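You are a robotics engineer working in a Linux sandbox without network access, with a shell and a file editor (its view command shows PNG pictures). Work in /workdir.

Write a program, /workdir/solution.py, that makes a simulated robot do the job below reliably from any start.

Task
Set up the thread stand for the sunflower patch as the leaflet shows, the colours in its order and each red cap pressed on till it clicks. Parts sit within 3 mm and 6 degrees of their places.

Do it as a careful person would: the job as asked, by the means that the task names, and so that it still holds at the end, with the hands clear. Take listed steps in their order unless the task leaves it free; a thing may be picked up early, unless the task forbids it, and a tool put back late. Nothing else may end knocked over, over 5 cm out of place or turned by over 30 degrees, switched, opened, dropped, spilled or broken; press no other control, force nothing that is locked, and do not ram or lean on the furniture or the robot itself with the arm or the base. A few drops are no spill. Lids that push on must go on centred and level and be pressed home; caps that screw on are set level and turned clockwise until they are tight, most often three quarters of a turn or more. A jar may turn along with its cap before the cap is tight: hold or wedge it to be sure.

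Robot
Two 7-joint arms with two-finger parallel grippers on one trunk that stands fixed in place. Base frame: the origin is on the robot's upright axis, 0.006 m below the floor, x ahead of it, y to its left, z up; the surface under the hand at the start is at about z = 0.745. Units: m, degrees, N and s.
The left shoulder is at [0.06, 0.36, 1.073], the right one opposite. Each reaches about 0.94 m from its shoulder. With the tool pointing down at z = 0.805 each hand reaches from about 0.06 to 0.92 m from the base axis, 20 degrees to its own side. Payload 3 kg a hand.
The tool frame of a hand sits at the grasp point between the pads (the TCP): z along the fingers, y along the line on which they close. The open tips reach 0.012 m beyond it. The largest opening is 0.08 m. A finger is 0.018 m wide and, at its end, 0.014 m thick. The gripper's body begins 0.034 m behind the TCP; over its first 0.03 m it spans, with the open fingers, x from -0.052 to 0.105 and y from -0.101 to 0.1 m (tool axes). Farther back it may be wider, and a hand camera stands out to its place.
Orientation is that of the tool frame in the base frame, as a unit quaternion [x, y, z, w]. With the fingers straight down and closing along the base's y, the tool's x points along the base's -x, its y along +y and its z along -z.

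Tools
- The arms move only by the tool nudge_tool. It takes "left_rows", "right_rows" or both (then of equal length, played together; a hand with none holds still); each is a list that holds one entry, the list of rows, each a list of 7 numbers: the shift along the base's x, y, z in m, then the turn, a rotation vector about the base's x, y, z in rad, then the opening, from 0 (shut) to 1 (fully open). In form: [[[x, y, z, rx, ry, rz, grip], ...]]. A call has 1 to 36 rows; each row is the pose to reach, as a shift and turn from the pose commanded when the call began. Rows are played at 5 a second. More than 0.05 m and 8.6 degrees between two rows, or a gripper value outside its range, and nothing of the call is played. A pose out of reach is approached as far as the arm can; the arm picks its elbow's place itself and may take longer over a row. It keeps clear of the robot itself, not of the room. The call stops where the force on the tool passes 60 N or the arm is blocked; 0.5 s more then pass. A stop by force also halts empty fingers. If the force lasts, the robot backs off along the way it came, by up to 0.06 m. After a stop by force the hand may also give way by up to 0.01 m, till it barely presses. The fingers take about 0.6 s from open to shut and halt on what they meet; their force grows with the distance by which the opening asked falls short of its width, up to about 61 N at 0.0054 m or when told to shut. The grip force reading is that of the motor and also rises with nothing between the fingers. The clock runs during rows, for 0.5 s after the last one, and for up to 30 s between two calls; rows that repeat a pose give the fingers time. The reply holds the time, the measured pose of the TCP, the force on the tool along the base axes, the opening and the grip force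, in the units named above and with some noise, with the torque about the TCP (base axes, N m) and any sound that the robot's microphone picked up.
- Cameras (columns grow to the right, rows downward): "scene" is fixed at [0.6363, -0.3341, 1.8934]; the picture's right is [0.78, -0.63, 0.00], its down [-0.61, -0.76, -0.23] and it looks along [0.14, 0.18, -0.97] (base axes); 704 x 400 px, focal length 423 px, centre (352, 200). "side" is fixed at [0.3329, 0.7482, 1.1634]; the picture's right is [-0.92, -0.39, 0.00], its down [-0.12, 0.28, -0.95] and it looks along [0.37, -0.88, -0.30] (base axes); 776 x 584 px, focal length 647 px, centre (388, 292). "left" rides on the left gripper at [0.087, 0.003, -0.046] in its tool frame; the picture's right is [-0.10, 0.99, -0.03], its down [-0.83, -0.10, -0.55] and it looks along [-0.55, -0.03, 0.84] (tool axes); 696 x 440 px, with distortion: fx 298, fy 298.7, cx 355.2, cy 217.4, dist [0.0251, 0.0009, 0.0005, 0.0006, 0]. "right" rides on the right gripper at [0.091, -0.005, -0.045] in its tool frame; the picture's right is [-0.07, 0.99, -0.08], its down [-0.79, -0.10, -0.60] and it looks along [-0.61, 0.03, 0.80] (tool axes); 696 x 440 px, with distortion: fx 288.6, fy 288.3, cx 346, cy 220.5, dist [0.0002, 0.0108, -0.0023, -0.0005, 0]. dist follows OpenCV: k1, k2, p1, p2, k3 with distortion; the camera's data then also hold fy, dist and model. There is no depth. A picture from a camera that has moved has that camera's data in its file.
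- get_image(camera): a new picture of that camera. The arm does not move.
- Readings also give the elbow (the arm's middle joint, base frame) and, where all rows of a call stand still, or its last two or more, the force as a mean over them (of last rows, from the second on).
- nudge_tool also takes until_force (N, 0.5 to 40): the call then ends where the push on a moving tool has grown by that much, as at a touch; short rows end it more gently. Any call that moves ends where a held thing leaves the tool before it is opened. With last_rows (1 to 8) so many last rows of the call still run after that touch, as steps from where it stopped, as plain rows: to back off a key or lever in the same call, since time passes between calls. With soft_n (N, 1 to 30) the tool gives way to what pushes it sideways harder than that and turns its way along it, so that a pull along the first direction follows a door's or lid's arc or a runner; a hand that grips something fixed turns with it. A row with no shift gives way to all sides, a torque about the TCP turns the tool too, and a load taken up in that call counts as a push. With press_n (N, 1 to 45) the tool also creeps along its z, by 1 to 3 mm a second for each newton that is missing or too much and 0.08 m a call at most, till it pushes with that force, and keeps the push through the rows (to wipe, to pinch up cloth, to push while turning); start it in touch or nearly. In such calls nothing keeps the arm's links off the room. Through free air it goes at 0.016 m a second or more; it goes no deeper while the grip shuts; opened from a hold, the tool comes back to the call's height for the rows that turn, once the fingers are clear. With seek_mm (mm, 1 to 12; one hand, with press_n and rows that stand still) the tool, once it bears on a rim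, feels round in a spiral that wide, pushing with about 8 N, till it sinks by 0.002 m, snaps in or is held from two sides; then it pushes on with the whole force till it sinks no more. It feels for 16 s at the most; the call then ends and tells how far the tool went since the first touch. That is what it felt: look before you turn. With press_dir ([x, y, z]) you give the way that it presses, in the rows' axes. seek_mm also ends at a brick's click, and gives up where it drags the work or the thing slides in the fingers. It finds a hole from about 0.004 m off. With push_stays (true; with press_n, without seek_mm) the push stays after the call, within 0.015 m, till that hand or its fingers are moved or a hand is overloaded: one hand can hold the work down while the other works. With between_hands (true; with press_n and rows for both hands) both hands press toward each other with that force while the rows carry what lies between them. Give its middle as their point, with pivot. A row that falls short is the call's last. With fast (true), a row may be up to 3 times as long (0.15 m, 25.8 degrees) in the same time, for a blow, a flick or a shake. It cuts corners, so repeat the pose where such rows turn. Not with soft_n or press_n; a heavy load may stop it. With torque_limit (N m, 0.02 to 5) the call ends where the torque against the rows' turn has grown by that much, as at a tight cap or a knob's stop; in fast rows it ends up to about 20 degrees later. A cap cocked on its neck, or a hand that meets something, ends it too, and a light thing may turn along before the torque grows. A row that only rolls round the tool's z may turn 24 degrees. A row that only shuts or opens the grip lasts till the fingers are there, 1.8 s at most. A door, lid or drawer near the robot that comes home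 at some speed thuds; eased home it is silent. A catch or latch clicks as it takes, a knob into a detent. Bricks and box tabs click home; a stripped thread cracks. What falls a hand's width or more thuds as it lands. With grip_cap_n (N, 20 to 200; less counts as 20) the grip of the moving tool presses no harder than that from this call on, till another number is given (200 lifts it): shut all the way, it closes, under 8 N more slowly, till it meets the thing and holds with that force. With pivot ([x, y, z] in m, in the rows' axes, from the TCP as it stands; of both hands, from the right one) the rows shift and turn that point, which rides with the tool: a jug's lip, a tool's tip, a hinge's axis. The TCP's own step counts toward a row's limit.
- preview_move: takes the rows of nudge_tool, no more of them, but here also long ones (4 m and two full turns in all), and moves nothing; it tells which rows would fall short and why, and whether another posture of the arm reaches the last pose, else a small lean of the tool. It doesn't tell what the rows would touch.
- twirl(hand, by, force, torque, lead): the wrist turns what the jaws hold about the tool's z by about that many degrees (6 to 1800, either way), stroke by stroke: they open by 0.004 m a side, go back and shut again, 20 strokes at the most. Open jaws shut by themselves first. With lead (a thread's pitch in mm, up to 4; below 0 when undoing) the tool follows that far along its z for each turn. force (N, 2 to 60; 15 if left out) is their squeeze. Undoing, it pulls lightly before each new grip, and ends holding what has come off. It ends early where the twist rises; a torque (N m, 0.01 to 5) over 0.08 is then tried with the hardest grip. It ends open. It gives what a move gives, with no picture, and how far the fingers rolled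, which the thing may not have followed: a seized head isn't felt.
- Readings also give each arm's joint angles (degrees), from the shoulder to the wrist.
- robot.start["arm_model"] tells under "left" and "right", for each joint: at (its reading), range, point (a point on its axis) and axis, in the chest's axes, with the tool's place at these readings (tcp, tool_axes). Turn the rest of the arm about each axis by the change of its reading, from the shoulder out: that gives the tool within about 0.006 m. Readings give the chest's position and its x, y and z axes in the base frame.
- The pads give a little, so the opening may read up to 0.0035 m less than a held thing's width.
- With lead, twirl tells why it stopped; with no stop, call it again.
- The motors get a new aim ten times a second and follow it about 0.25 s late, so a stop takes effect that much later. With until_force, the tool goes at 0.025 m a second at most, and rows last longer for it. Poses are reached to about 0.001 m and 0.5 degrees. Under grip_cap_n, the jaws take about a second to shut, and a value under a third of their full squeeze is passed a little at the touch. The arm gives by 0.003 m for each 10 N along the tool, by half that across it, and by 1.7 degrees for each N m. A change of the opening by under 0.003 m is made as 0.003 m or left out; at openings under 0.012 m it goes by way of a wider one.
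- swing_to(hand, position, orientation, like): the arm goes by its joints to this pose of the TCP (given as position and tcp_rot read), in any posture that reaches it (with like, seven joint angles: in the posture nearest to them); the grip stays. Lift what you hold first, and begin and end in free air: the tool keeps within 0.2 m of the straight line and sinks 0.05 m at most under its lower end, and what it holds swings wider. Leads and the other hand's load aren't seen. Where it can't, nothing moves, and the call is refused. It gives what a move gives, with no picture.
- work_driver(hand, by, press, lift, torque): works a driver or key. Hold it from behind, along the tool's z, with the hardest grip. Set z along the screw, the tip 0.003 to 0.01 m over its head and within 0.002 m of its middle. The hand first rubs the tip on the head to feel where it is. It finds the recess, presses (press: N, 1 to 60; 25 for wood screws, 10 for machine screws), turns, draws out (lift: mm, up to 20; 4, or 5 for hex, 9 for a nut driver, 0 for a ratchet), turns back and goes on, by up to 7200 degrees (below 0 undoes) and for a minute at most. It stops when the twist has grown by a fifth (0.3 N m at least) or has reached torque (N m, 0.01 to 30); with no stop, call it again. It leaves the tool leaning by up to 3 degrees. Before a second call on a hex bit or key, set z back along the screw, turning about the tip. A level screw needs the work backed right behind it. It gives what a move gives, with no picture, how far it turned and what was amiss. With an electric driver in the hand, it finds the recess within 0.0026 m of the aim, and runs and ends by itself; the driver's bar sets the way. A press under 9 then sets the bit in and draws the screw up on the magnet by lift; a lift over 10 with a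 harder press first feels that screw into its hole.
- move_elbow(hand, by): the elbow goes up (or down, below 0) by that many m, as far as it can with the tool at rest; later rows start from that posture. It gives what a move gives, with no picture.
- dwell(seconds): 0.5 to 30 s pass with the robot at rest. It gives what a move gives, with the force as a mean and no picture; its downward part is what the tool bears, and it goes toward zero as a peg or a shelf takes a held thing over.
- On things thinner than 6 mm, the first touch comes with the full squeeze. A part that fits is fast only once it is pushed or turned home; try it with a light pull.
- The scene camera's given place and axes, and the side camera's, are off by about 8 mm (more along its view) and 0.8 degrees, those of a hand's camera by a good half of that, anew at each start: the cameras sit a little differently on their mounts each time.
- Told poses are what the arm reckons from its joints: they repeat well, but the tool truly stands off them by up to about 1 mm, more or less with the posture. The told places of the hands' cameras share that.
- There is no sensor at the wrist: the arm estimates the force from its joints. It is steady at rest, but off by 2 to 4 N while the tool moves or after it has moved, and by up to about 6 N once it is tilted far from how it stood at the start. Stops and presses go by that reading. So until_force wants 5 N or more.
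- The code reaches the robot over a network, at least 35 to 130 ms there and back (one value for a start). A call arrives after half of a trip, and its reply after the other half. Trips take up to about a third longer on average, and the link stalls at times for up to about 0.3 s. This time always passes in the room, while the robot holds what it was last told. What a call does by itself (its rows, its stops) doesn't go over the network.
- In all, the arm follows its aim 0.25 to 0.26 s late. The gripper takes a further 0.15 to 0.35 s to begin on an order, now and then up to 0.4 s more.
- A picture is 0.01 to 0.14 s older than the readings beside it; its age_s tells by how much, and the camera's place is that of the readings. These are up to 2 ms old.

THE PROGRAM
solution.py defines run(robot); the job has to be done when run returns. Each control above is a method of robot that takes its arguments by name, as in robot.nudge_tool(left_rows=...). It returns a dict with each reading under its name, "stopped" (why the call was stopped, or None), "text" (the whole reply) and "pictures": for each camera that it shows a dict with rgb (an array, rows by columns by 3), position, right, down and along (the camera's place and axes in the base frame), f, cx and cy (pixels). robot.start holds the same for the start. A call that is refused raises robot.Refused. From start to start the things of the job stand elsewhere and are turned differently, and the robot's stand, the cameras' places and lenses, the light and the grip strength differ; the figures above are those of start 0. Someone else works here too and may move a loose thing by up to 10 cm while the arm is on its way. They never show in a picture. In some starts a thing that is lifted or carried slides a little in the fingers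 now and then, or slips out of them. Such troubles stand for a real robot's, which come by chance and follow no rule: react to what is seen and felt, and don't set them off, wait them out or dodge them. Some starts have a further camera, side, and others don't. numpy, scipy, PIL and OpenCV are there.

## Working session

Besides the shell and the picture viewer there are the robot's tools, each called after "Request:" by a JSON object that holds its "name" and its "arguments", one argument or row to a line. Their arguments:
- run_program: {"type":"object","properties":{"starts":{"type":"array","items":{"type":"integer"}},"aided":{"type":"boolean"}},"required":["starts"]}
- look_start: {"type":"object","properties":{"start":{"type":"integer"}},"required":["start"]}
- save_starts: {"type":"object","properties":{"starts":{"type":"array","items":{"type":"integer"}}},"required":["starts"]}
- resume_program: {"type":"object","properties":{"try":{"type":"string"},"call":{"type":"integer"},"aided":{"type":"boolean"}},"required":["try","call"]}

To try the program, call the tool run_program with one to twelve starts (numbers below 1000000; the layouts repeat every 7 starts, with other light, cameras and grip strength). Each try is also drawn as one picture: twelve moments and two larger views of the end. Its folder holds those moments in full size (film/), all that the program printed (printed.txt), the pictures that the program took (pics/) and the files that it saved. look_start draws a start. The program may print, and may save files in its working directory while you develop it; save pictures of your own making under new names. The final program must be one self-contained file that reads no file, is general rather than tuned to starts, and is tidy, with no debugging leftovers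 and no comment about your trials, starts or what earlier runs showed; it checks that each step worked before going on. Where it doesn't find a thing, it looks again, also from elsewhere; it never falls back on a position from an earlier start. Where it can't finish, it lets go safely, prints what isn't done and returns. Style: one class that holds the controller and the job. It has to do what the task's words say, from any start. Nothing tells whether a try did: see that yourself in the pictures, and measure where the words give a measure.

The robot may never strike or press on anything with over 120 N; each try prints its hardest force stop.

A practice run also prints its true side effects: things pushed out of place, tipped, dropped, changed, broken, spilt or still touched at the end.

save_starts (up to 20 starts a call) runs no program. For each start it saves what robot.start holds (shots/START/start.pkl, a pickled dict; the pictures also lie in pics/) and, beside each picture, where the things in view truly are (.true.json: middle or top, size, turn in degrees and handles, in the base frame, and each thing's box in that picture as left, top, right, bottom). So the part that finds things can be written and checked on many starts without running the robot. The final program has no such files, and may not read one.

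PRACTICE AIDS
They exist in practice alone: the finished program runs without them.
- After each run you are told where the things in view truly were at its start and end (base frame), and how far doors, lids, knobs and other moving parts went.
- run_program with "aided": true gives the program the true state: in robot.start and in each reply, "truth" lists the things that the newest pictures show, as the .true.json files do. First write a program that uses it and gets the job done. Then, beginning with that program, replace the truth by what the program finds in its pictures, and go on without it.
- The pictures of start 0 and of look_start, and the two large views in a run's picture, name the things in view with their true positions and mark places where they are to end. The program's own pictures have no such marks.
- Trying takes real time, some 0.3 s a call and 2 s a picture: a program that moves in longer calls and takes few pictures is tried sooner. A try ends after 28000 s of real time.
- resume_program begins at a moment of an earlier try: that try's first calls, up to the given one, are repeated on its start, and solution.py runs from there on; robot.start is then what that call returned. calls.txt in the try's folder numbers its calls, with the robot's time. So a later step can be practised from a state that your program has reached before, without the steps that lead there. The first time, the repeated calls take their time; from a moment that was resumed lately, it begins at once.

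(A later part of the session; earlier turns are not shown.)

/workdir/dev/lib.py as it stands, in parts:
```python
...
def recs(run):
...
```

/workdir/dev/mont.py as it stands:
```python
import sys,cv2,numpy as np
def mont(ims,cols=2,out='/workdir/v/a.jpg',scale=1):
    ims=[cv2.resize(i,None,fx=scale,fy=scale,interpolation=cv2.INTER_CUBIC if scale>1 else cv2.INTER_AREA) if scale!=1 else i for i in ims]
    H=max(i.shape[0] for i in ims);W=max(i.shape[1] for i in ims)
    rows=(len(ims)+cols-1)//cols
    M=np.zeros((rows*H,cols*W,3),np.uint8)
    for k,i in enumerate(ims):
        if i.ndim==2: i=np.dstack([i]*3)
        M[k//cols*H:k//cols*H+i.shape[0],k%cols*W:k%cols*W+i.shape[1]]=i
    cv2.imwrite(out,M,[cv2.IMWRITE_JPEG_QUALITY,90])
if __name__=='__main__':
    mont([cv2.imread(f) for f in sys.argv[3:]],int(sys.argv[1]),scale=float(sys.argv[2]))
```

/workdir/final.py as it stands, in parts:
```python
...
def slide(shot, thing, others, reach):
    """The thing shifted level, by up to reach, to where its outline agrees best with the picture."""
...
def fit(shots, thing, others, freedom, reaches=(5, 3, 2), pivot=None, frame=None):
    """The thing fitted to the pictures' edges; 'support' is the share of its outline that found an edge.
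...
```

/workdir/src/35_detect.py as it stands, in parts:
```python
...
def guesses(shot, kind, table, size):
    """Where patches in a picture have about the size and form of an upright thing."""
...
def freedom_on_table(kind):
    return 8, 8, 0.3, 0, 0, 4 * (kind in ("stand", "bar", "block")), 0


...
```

Request:
{"name": "run_program", "arguments": {
  "starts": [1,4,10,13]
}}

```text
start 1: the program ran to its end; ended at 92 s after 42 calls; force stops 0; side effects: none; picture: runs/004_start1/film.png
truly, at the start (base frame, m): thread stand base middle [0.768, 0.183, 0.78], turned -90.0 degrees; reel seat middle [0.584, 0.03, 0.736], turned -120.0 degrees; brown embroidery reel middle [0.716, 0.482, 0.761], turned -110.0 degrees; reel seat middle [0.626, -0.179, 0.736], turned -88.0 degrees; yellow embroidery reel middle [0.829, 0.418, 0.761], turned -65.0 degrees; reel seat middle [0.625, -0.058, 0.736], turned -65.0 degrees; green embroidery reel middle [0.594, 0.378, 0.761], turned -111.0 degrees; reel seat middle [0.72, -0.228, 0.736], turned -108.0 degrees; blue embroidery reel middle [0.717, 0.367, 0.761], turned -78.0 degrees; guide mast middle [0.856, -0.101, 0.814], turned 22.0 degrees; guide mast middle [0.876, -0.156, 0.814], turned 102.0 degrees; thread guide bar middle [0.59, 0.205, 0.737], turned -85.0 degrees; reel cap middle [0.737, -0.048, 0.737], turned -125.0 degrees; reel cap middle [0.742, 0.005, 0.737], turned -75.0 degrees; reel cap middle [0.796, -0.058, 0.737], turned -36.0 degrees; reel cap middle [0.785, -0.192, 0.737], turned -71.0 degrees
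truly, at the end (base frame, m): thread stand base middle [0.768, 0.183, 0.78], turned -90.0 degrees; reel seat middle [0.584, 0.03, 0.736], turned -120.0 degrees; brown embroidery reel middle [0.716, 0.482, 0.761], turned -110.0 degrees; reel seat middle [0.626, -0.179, 0.736], turned -88.0 degrees; yellow embroidery reel middle [0.829, 0.418, 0.761], turned -65.0 degrees; reel seat middle [0.625, -0.058, 0.736], turned -65.0 degrees; green embroidery reel middle [0.594, 0.378, 0.761], turned -111.0 degrees; reel seat middle [0.72, -0.228, 0.736], turned -108.0 degrees; blue embroidery reel middle [0.717, 0.367, 0.761], turned -78.0 degrees; guide mast middle [0.856, -0.101, 0.814], turned 22.0 degrees; guide mast middle [0.876, -0.156, 0.814], turned 102.0 degrees; thread guide bar middle [0.59, 0.205, 0.737], turned -85.0 degrees; reel cap middle [0.737, -0.048, 0.737], turned -125.0 degrees; reel cap middle [0.742, 0.005, 0.737], turned -75.0 degrees; reel cap middle [0.796, -0.058, 0.737], turned -36.0 degrees; reel cap middle [0.785, -0.192, 0.737], turned -71.0 degrees
l last):
  File "solution.py", line 1001, in run
    else: job.run()
          ~~~~~~~^^
  File "solution.py", line 956, in run
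    shots = self.survey()
  File "solution.py", line 898, in survey
    raise RuntimeError("parts of the kit were not found")
RuntimeError: parts of the kit were not found

start 4: the program ran to its end; ended at 96 s after 42 calls; force stops 0; side effects: none; picture: runs/004_start4/film.png
truly, at the start (base frame, m): thread stand base middle [0.77, -0.036, 0.797], turned -87.0 degrees; reel seat middle [0.686, -0.215, 0.754], turned -117.0 degrees; yellow embroidery reel middle [0.867, 0.213, 0.778], turned -89.0 degrees; reel seat middle [0.579, -0.349, 0.754], turned -86.0 degrees; blue embroidery reel middle [0.677, 0.099, 0.778], turned -111.0 degrees; reel seat middle [0.614, -0.284, 0.754], turned -82.0 degrees; brown embroidery reel middle [0.787, 0.227, 0.778], turned -147.0 degrees; reel seat middle [0.643, -0.431, 0.754], turned -117.0 degrees; green embroidery reel middle [0.676, 0.202, 0.778], turned -115.0 degrees; guide mast middle [0.925, -0.332, 0.832], turned -145.0 degrees; guide mast middle [0.897, -0.383, 0.832], turned 105.0 degrees; thread guide bar middle [0.62, -0.091, 0.754], turned -79.0 degrees; reel cap middle [0.812, -0.262, 0.754], turned -136.0 degrees; reel cap middle [0.74, -0.256, 0.754], turned -67.0 degrees; reel cap middle [0.802, -0.407, 0.754], turned -120.0 degrees; reel cap middle [0.801, -0.469, 0.754], turned -90.0 degrees
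truly, at the end (base frame, m): thread stand base middle [0.77, -0.036, 0.797], turned -87.0 degrees; reel seat middle [0.686, -0.215, 0.754], turned -117.0 degrees; yellow embroidery reel middle [0.867, 0.213, 0.778], turned -89.0 degrees; reel seat middle [0.579, -0.349, 0.754], turned -86.0 degrees; blue embroidery reel middle [0.677, 0.099, 0.778], turned -111.0 degrees; reel seat middle [0.614, -0.284, 0.754], turned -82.0 degrees; brown embroidery reel middle [0.787, 0.227, 0.778], turned -147.0 degrees; reel seat middle [0.643, -0.431, 0.754], turned -117.0 degrees; green embroidery reel middle [0.676, 0.202, 0.778], turned -115.0 degrees; guide mast middle [0.925, -0.332, 0.832], turned -145.0 degrees; guide mast middle [0.897, -0.383, 0.832], turned 105.0 degrees; thread guide bar middle [0.62, -0.091, 0.754], turned -79.0 degrees; reel cap middle [0.812, -0.262, 0.754], turned -136.0 degrees; reel cap middle [0.74, -0.256, 0.754], turned -67.0 degrees; reel cap middle [0.802, -0.407, 0.754], turned -120.0 degrees; reel cap middle [0.801, -0.469, 0.754], turned -90.0 degrees
l last):
  File "solution.py", line 1001, in run
    else: job.run()
          ~~~~~~~^^
  File "solution.py", line 956, in run
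    shots = self.survey()
  File "solution.py", line 898, in survey
    raise RuntimeError("parts of the kit were not found")
RuntimeError: parts of the kit were not found

start 10: the program ran to its end; ended at 82 s after 37 calls; force stops 0; side effects: none; picture: runs/004_start10/film.png
truly, at the start (base frame, m): thread stand base middle [0.808, -0.103, 0.786], turned -73.0 degrees; reel seat middle [0.538, -0.237, 0.741], turned -120.0 degrees; brown embroidery reel middle [0.646, 0.163, 0.767], turned -115.0 degrees; reel seat middle [0.538, -0.351, 0.741], turned -104.0 degrees; yellow embroidery reel middle [0.785, 0.186, 0.767], turned -57.0 degrees; reel seat middle [0.621, -0.356, 0.741], turned -90.0 degrees; blue embroidery reel middle [0.702, 0.121, 0.767], turned -134.0 degrees; reel seat middle [0.584, -0.428, 0.741], turned -93.0 degrees; green embroidery reel middle [0.615, 0.069, 0.767], turned -86.0 degrees; guide mast middle [0.866, -0.357, 0.822], turned -177.0 degrees; guide mast middle [0.883, -0.415, 0.822], turned 35.0 degrees; thread guide bar middle [0.652, -0.134, 0.742], turned -104.0 degrees; reel cap middle [0.741, -0.314, 0.742], turned -135.0 degrees; reel cap middle [0.687, -0.37, 0.742], turned -91.0 degrees; reel cap middle [0.695, -0.43, 0.742], turned -115.0 degrees; reel cap middle [0.724, -0.524, 0.742], turned -51.0 degrees
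truly, at the end (base frame, m): thread stand base middle [0.808, -0.103, 0.786], turned -73.0 degrees; reel seat middle [0.538, -0.237, 0.741], turned -120.0 degrees; brown embroidery reel middle [0.646, 0.163, 0.767], turned -115.0 degrees; reel seat middle [0.538, -0.351, 0.741], turned -104.0 degrees; yellow embroidery reel middle [0.785, 0.186, 0.767], turned -57.0 degrees; reel seat middle [0.621, -0.356, 0.741], turned -90.0 degrees; blue embroidery reel middle [0.702, 0.121, 0.767], turned -134.0 degrees; reel seat middle [0.584, -0.428, 0.741], turned -93.0 degrees; green embroidery reel middle [0.615, 0.069, 0.767], turned -86.0 degrees; guide mast middle [0.866, -0.357, 0.822], turned -177.0 degrees; guide mast middle [0.883, -0.415, 0.822], turned 35.0 degrees; thread guide bar middle [0.652, -0.134, 0.742], turned -104.0 degrees; reel cap middle [0.741, -0.314, 0.742], turned -135.0 degrees; reel cap middle [0.687, -0.37, 0.742], turned -91.0 degrees; reel cap middle [0.695, -0.43, 0.742], turned -115.0 degrees; reel cap middle [0.724, -0.524, 0.742], turned -51.0 degrees
e 1001, in run
    else: job.run()
          ~~~~~~~^^
  File "solution.py", line 958, in run
    self.read_leaflet(shots)
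    ~~~~~~~~~~~~~~~~~^^^^^^^
  File "solution.py", line 953, in read_leaflet
    raise RuntimeError("the leaflet could not be read")
RuntimeError: the leaflet could not be read

start 13: the program ran to its end; ended at 87 s after 42 calls; force stops 0; side effects: none; picture: runs/004_start13/film.png
truly, at the start (base frame, m): thread stand base middle [0.757, -0.036, 0.797], turned -105.0 degrees; reel seat middle [0.578, -0.272, 0.754], turned -94.0 degrees; yellow embroidery reel middle [0.937, 0.215, 0.778], turned -133.0 degrees; reel seat middle [0.569, -0.397, 0.754], turned -87.0 degrees; blue embroidery reel middle [0.849, 0.136, 0.778], turned -90.0 degrees; reel seat middle [0.688, -0.28, 0.754], turned -98.0 degrees; brown embroidery reel middle [0.617, 0.24, 0.778], turned -93.0 degrees; reel seat middle [0.636, -0.403, 0.754], turned -86.0 degrees; green embroidery reel middle [0.76, 0.216, 0.778], turned -117.0 degrees; guide mast middle [0.857, -0.256, 0.831], turned -146.0 degrees; guide mast middle [0.862, -0.313, 0.831], turned -177.0 degrees; thread guide bar middle [0.588, -0.081, 0.755], turned -99.0 degrees; reel cap middle [0.682, -0.21, 0.755], turned -121.0 degrees; reel cap middle [0.736, -0.215, 0.755], turned -143.0 degrees; reel cap middle [0.751, -0.36, 0.755], turned -130.0 degrees; reel cap middle [0.861, -0.38, 0.755], turned -93.0 degrees
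truly, at the end (base frame, m): thread stand base middle [0.757, -0.036, 0.797], turned -105.0 degrees; reel seat middle [0.578, -0.272, 0.754], turned -94.0 degrees; yellow embroidery reel middle [0.937, 0.215, 0.778], turned -133.0 degrees; reel seat middle [0.569, -0.397, 0.754], turned -87.0 degrees; blue embroidery reel middle [0.849, 0.136, 0.778], turned -90.0 degrees; reel seat middle [0.688, -0.28, 0.754], turned -98.0 degrees; brown embroidery reel middle [0.617, 0.24, 0.778], turned -93.0 degrees; reel seat middle [0.636, -0.403, 0.754], turned -86.0 degrees; green embroidery reel middle [0.76, 0.216, 0.778], turned -117.0 degrees; guide mast middle [0.857, -0.256, 0.831], turned -146.0 degrees; guide mast middle [0.862, -0.313, 0.831], turned -177.0 degrees; thread guide bar middle [0.588, -0.081, 0.755], turned -99.0 degrees; reel cap middle [0.682, -0.21, 0.755], turned -121.0 degrees; reel cap middle [0.736, -0.215, 0.755], turned -143.0 degrees; reel cap middle [0.751, -0.36, 0.755], turned -130.0 degrees; reel cap middle [0.861, -0.38, 0.755], turned -93.0 degrees
l last):
  File "solution.py", line 1001, in run
    else: job.run()
          ~~~~~~~^^
  File "solution.py", line 956, in run
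    shots = self.survey()
  File "solution.py", line 898, in survey
    raise RuntimeError("parts of the kit were not found")
RuntimeError: parts of the kit were not found
```

```bash
cd /workdir; for d in runs/004*; do echo $d; grep -v '^  #' $d/log.txt | grep -v stock | cut -c1-220; grep -c look $d/log.txt; grep 'reach\|stop\|REFUS' $d/log.txt | cut -c1-300; done
```

```text
runs/004_start1
[0] table 0.7265
[5] calibrated 0.7320 0.9694 {'left': ([ 0.0044, -0.001 , -0.0061, -0.0003, -0.0015, -0.0078]), 'right': ([ 0.    ,  0.0029, -0.0006, -0.0017, -0.0085, -0.0019])}
[14] calibrated 0.7319 0.9690 {'left': ([ 0.0041, -0.0012, -0.0057, -0.0006, -0.0014, -0.0083]), 'right': ([-0.0005,  0.0027, -0.0004, -0.002 , -0.0074, -0.0024])}
[28] calibrated 0.7318 0.9685 {'left': ([ 0.0041, -0.0011, -0.0055, -0.0004, -0.0018, -0.0083]), 'right': ([-0.0006,  0.0026, -0.0005, -0.0023, -0.007 , -0.0024])}
Traceback (most recent call last):
  File "solution.py", line 1001, in run
    else: job.run()
          ~~~~~~~^^
  File "solution.py", line 956, in run
    shots = self.survey()
  File "solution.py", line 898, in survey
    raise RuntimeError("parts of the kit were not found")
RuntimeError: parts of the kit were not found

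cpu 33.3963
18
  #11 nudge r t=21.3 n=15 d=[-18.4  80.4 -73. ]  -> [0.7131, -0.1293, 1.1126] F[-0.4, -1.6, 1.4] w0.0801/0.0 q[21, 55, 4, 24, -13, 117, -29]  ['right hand out of reach, approached as far as the arm can: row 7 (row 7: the arm is stretched; short by 0.004 m and 4.0 degrees)']
  #32 nudge l t=76.7 n=15 d=[  0.1 -36.4 -56.2]  -> [0.6868, 0.0206, 1.0873] F[1.8, -1.1, 1.6] w0.0801/0.0 q[26, 58, 9, 22, -9, 113, -3]  ['left hand out of reach, approached as far as the arm can: row 5 (row 5: the arm is stretched; short by 0.003 m and 6.0 degrees)']
  #39 nudge r t=90.4 n=15 d=[-18.4  80.5 -73. ]  -> [0.7223, -0.0389, 1.1005] F[-1.8, -0.7, 0.0] w0.0801/0.0 q[24, 58, 1, 22, 0, 107, 12]  ['right hand out of reach, approached as far as the arm can: row 2 (row 2: the arm is stretched; short by 0.006 m and 5.0 degrees)']
  #41 nudge r t=91.8 n=27 d=[-63.4  -4.  -92.7]  -> [0.7151, -0.04, 1.0994] F[-1.2, -2.4, 0.1] w0.0801/0.0 q[25, 57, 2, 23, -2, 108, -1]  ['right hand out of reach, approached as far as the arm can: row 3 (row 3: the arm is stretched; short by 0.001 m and 7.0 degrees)']
runs/004_start10
[0] table 0.7425
[6] calibrated 0.7357 0.9952 {'left': ([-0.0009,  0.0042,  0.003 , -0.0054, -0.0003,  0.0008]), 'right': ([ 0.0066, -0.0067, -0.0076, -0.0015, -0.0057,  0.0006])}
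[15] calibrated 0.7366 0.9951 {'left': ([-0.0006,  0.0042,  0.0024, -0.0055, -0.0004,  0.0009]), 'right': ([ 0.0067, -0.0067, -0.0082, -0.0016, -0.0055,  0.0008])}
[25] calibrated 0.7361 0.9958 {'left': ([-0.0008,  0.0043,  0.0029, -0.0053, -0.0005,  0.0009]), 'right': ([ 0.0065, -0.0067, -0.0079, -0.0016, -0.0054,  0.001 ])}
[25] reel [0.7016 0.1221 0.7361] [0.1661 0.2173 0.3158] [0.53 0.65 1.47 0.93 0.82 0.58]
[25] reel [0.7644 0.2864 0.7361] [0.3053 0.2531 0.3456] [0.79 0.77 1.26 0.69 0.51 0.48]
[25] reel [0.7843 0.187  0.7361] [0.5068 0.4043 0.2136] [1.36 0.83 0.62 0.31 0.66 1.05]
[25] reel [0.6461 0.1635 0.7361] [0.2417 0.1761 0.1468] [1.11 0.75 0.97 0.35 0.58 0.79]
[25] reel [0.6147 0.0702 0.7361] [0.1611 0.2303 0.1534] [0.94 0.41 1.08 0.64 0.84 0.9 ]
[25] reel [0.8509 0.268  0.7361] [0.483  0.3062 0.3607] [1.04 0.9  1.07 0.51 0.31 0.59]
[26] leaflet [1.0479 0.0177 0.7361] 0.9737 1.0000 ['pink', 'brown', 'blue', 'green'] 0.4870
Traceback (most recent call last):
  File "solution.py", line 1001, in run
    else: job.run()
          ~~~~~~~^^
  File "solution.py", line 958, in run
    self.read_leaflet(shots)
    ~~~~~~~~~~~~~~~~~^^^^^^^
  File "solution.py", line 953, in read_leaflet
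    raise RuntimeError("the leaflet could not be read")
RuntimeError: the leaflet could not be read

cpu 26.0961
16
  #4 nudge l t=6.7 n=15 d=[  -9.  -102.5  -76.2]  -> [0.7279, 0.1497, 1.1136] F[-1.0, 0.7, 0.3] w0.0801/0.1 q[18, 55, 1, 24, -7, 115, -21]  ['left hand out of reach, approached as far as the arm can: row 6 (row 6: the arm is stretched; short by 0.01 m and 7.0 degrees)']
  #11 nudge r t=20.1 n=15 d=[ 21.8 106.2 -67.8]  -> [0.7299, -0.1616, 1.107] F[0.4, -0.2, -0.8] w0.0801/0.1 q[16, 53, 8, 28, -15, 114, -27]  ['right hand out of reach, approached as far as the arm can: row 7 (row 7: the arm is stretched; short by 0.01 m and 7.0 degrees)']
  #29 nudge r t=71.6 n=14 d=[  93.7  309.5 -175.4]  -> [0.8022, -0.1595, 1.0976] F[0.3, 2.0, -1.0] w0.0801/0.1 q[15, 58, -2, 24, 2, 97, -40]  ['right hand out of reach, approached as far as the arm can: row 8 (row 8: the arm is stretched; short by 0.031 m and 5.0 degrees)']
  #31 nudge r t=72.5 n=22 d=[  -0.1   29.8 -174.3]  -> [0.8005, -0.1593, 1.0974] F[0.8, 1.0, -0.8] w0.0801/0.1 q[16, 56, -3, 26, 2, 97, -36]  ['right hand out of reach, approached as far as the arm can: row 1 (row 1: the arm is stretched; short by 0.002 m and 4.0 degrees)']
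  #36 nudge l t=82.4 n=18 d=[-60.8 -91.  -15.9]  -> [0.7798, -0.0581, 0.9197] F[-1.1, 0.6, -0.2] w0.0801/0.1 q[29, 72, -1, 27, 8, 73, -43]  ['left hand out of reach, approached as far as the arm can: row 2 (row 2: the arm is stretched; short by 0.003 m and 3.0 degrees)']
runs/004_start13
[0] table 0.7545
[5] calibrated 0.7492 0.9518 {'left': ([ 0.0036,  0.0022,  0.0011, -0.0025,  0.0008,  0.0137]), 'right': ([-0.0042,  0.0002,  0.002 ,  0.006 , -0.0051, -0.0002])}
[13] calibrated 0.7486 0.9531 {'left': ([ 0.0034,  0.0018,  0.0009, -0.0031,  0.0012,  0.0129]), 'right': ([-0.0044,  0.0003,  0.0021,  0.0067, -0.0044, -0.0011])}
[27] calibrated 0.7485 0.9518 {'left': ([ 0.0035,  0.0021,  0.0011, -0.0028,  0.0011,  0.0128]), 'right': ([-0.0047,  0.0005,  0.0021,  0.0068, -0.0043, -0.0002])}
Traceback (most recent call last):
  File "solution.py", line 1001, in run
    else: job.run()
          ~~~~~~~^^
  File "solution.py", line 956, in run
    shots = self.survey()
  File "solution.py", line 898, in survey
    raise RuntimeError("parts of the kit were not found")
RuntimeError: parts of the kit were not found

cpu 32.8112
18
  #4 nudge l t=6.0 n=15 d=[   4.4 -114.1  -75.1]  -> [0.7345, 0.1639, 1.1176] F[1.8, -0.2, 0.1] w0.0801/0.1 q[17, 53, 2, 27, -7, 113, -19]  ['left hand out of reach, approached as far as the arm can: row 5 (row 5: the arm is stretched; short by 0.005 m and 3.0 degrees)']
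  #11 nudge r t=20.0 n=15 d=[ -2.2  92.7 -71.4]  -> [0.72, -0.1412, 1.1108] F[-0.4, 0.3, -0.2] w0.0801/0.1 q[19, 53, 7, 27, -15, 115, -29]  ['right hand out of reach, approached as far as the arm can: row 7 (row 7: the arm is stretched; short by 0.005 m and 4.0 degrees)']
  #32 nudge l t=75.2 n=15 d=[   4.3 -114.   -75.2]  -> [0.7327, 0.0726, 1.1209] F[1.4, 0.6, 0.3] w0.0801/0.0 q[23, 54, -1, 24, 2, 107, 11]  ['left hand out of reach, approached as far as the arm can: row 2 (row 2: the arm is stretched; short by 0.012 m and 8.0 degrees)']
  #34 nudge l t=76.3 n=27 d=[-73.3 -59.  -94.4]  -> [0.7272, 0.0701, 1.1211] F[2.7, -0.9, 0.6] w0.0801/0.1 q[23, 52, 0, 29, 1, 105, 4]  ['left hand out of reach, approached as far as the arm can: row 2 (row 2: the arm is stretched; short by 0.004 m and 7.0 degrees)']
  #39 nudge r t=85.5 n=15 d=[ -2.1  92.7 -71.3]  -> [0.722, -0.0537, 1.1147] F[0.8, 0.2, -0.1] w0.0801/0.0 q[23, 55, 2, 24, 0, 108, 10]  ['right hand out of reach, approached as far as the arm can: row 2 (row 2: the arm is stretched; short by 0.006 m and 5.0 degrees)']
  #41 nudge r t=86.6 n=26 d=[-58.3  24.4 -90.7]  -> [0.717, -0.0539, 1.1139] F[0.8, 0.1, -0.2] w0.0801/0.0 q[23, 52, 2, 29, -1, 107, 3]  ['right hand out of reach, approached as far as the arm can: row 2 (row 2: the arm is stretched; short by 0.002 m and 7.0 degrees)']
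runs/004_start4
[0] table 0.7545
[5] calibrated 0.7490 0.9668 {'left': ([ 0.0039,  0.0024, -0.0034,  0.0126,  0.0027, -0.0003]), 'right': ([ 0.0026, -0.0034,  0.0009, -0.0048,  0.0011, -0.0003])}
[15] calibrated 0.7484 0.9683 {'left': ([ 0.0041,  0.0025, -0.0035,  0.0122,  0.0027,  0.0005]), 'right': ([ 0.0027, -0.0034,  0.0009, -0.005 ,  0.0012,  0.0004])}
[31] calibrated 0.7483 0.9681 {'left': ([ 0.004 ,  0.0026, -0.0036,  0.0122,  0.0031,  0.0008]), 'right': ([ 0.0026, -0.0035,  0.0008, -0.0046,  0.0016,  0.0001])}
Traceback (most recent call last):
  File "solution.py", line 1001, in run
    else: job.run()
          ~~~~~~~^^
  File "solution.py", line 956, in run
    shots = self.survey()
  File "solution.py", line 898, in survey
    raise RuntimeError("parts of the kit were not found")
RuntimeError: parts of the kit were not found

cpu 37.9547
18
  #11 nudge r t=21.4 n=15 d=[-16.8  88.6 -74.5]  -> [0.7194, -0.1358, 1.1106] F[-1.0, -1.3, 1.9] w0.0801/0.1 q[20, 53, 3, 27, -11, 115, -26]  ['right hand out of reach, approached as far as the arm can: row 7 (row 7: the arm is stretched; short by 0.009 m and 7.0 degrees)']
  #32 nudge l t=80.5 n=15 d=[ 46.2 -66.7 -50.2]  -> [0.6981, 0.0548, 1.0964] F[0.5, 2.3, -2.1] w0.0801/0.1 q[26, 56, 1, 25, -4, 113, -10]  ['left hand out of reach, approached as far as the arm can: row 5 (row 5: the arm is stretched; short by 0.004 m and 3.0 degrees)']
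  #39 nudge r t=94.4 n=15 d=[-16.9  88.6 -74.7]  -> [0.7287, -0.0494, 1.1151] F[-0.9, 0.1, 1.2] w0.0801/0.1 q[25, 52, -4, 30, 4, 103, 15]  ['right hand out of reach, approached as far as the arm can: row 1 (row 1: the arm is stretched; short by 0.004 m and 3.0 degrees)']
  #41 nudge r t=95.6 n=27 d=[-71.5  12.9 -94.6]  -> [0.7243, -0.0497, 1.1142] F[-0.2, 0.5, 0.9] w0.0801/0.1 q[25, 53, -2, 29, 3, 104, 8]  ['right hand out of reach, approached as far as the arm can: row 2 (row 2: the arm is stretched; short by 0.002 m and 7.0 degrees)']
```

```bash
cd /workdir; for d in runs/004*; do grep stock $d/log.txt | awk '{printf "%s:%d ", $3, gsub(/\(\(\[/,"")}'; echo; done; python3 -c "
import sys;sys.path.insert(0,'dev')
from lib import *
R=recs('004_start10'); Q=recs('004_start4')
mont([cv2.imread(r.file) for r in (R[0],R[2],R[-1],Q[3],Q[4],Q[5])],2)
for r in Q[3:6]: print([(g.p.round(3),fit([r.shot],slide(r.shot,g,[],.008),[],freedom_on_table('block')).support) for g in guesses(r.shot,'block',.7483,.968)])
"
```

```text
stand:1 block:1 reel:3 seat:4 cap:4 bar:0 stand:1 block:1 reel:3 seat:4 cap:4 bar:0 stand:1 block:1 reel:6 seat:4 cap:4 bar:0 stand:1 block:1 reel:6 seat:4 cap:4 bar:0 stand:1 block:1 reel:6 seat:4 cap:4 bar:0 stand:1 block:1 reel:6 seat:4 cap:4 bar:0 
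stand:1 block:1 reel:6 seat:3 cap:4 bar:1 stand:1 block:1 reel:6 seat:3 cap:4 bar:1 stand:1 block:1 reel:6 seat:4 cap:4 bar:1 stand:1 block:1 reel:6 seat:4 cap:4 bar:1 
stand:1 block:0 reel:6 seat:4 cap:4 bar:0 stand:1 block:1 reel:6 seat:4 cap:4 bar:0 stand:1 block:1 reel:6 seat:4 cap:4 bar:0 stand:1 block:1 reel:6 seat:4 cap:4 bar:0 stand:1 block:1 reel:6 seat:4 cap:4 bar:0 stand:1 block:1 reel:6 seat:4 cap:4 bar:0 
stand:1 block:1 reel:6 seat:4 cap:6 bar:0 stand:1 block:1 reel:6 seat:4 cap:4 bar:0 stand:1 block:1 reel:6 seat:4 cap:4 bar:0 stand:1 block:1 reel:6 seat:4 cap:4 bar:0 stand:1 block:1 reel:6 seat:4 cap:4 bar:0 stand:1 block:1 reel:6 seat:4 cap:4 bar:0 
[(array([ 0.963, -0.727,  0.748]), np.float64(0.3389830508474576)), (array([ 0.923, -0.36 ,  0.748]), np.float64(0.9714285714285714))]
[(array([ 0.921, -0.359,  0.748]), np.float64(0.9714285714285714)), (array([ 0.916, -0.355,  0.748]), np.float64(0.9714285714285714))]
[(array([ 0.888, -0.352,  0.748]), np.float64(0.4594594594594595))]
```

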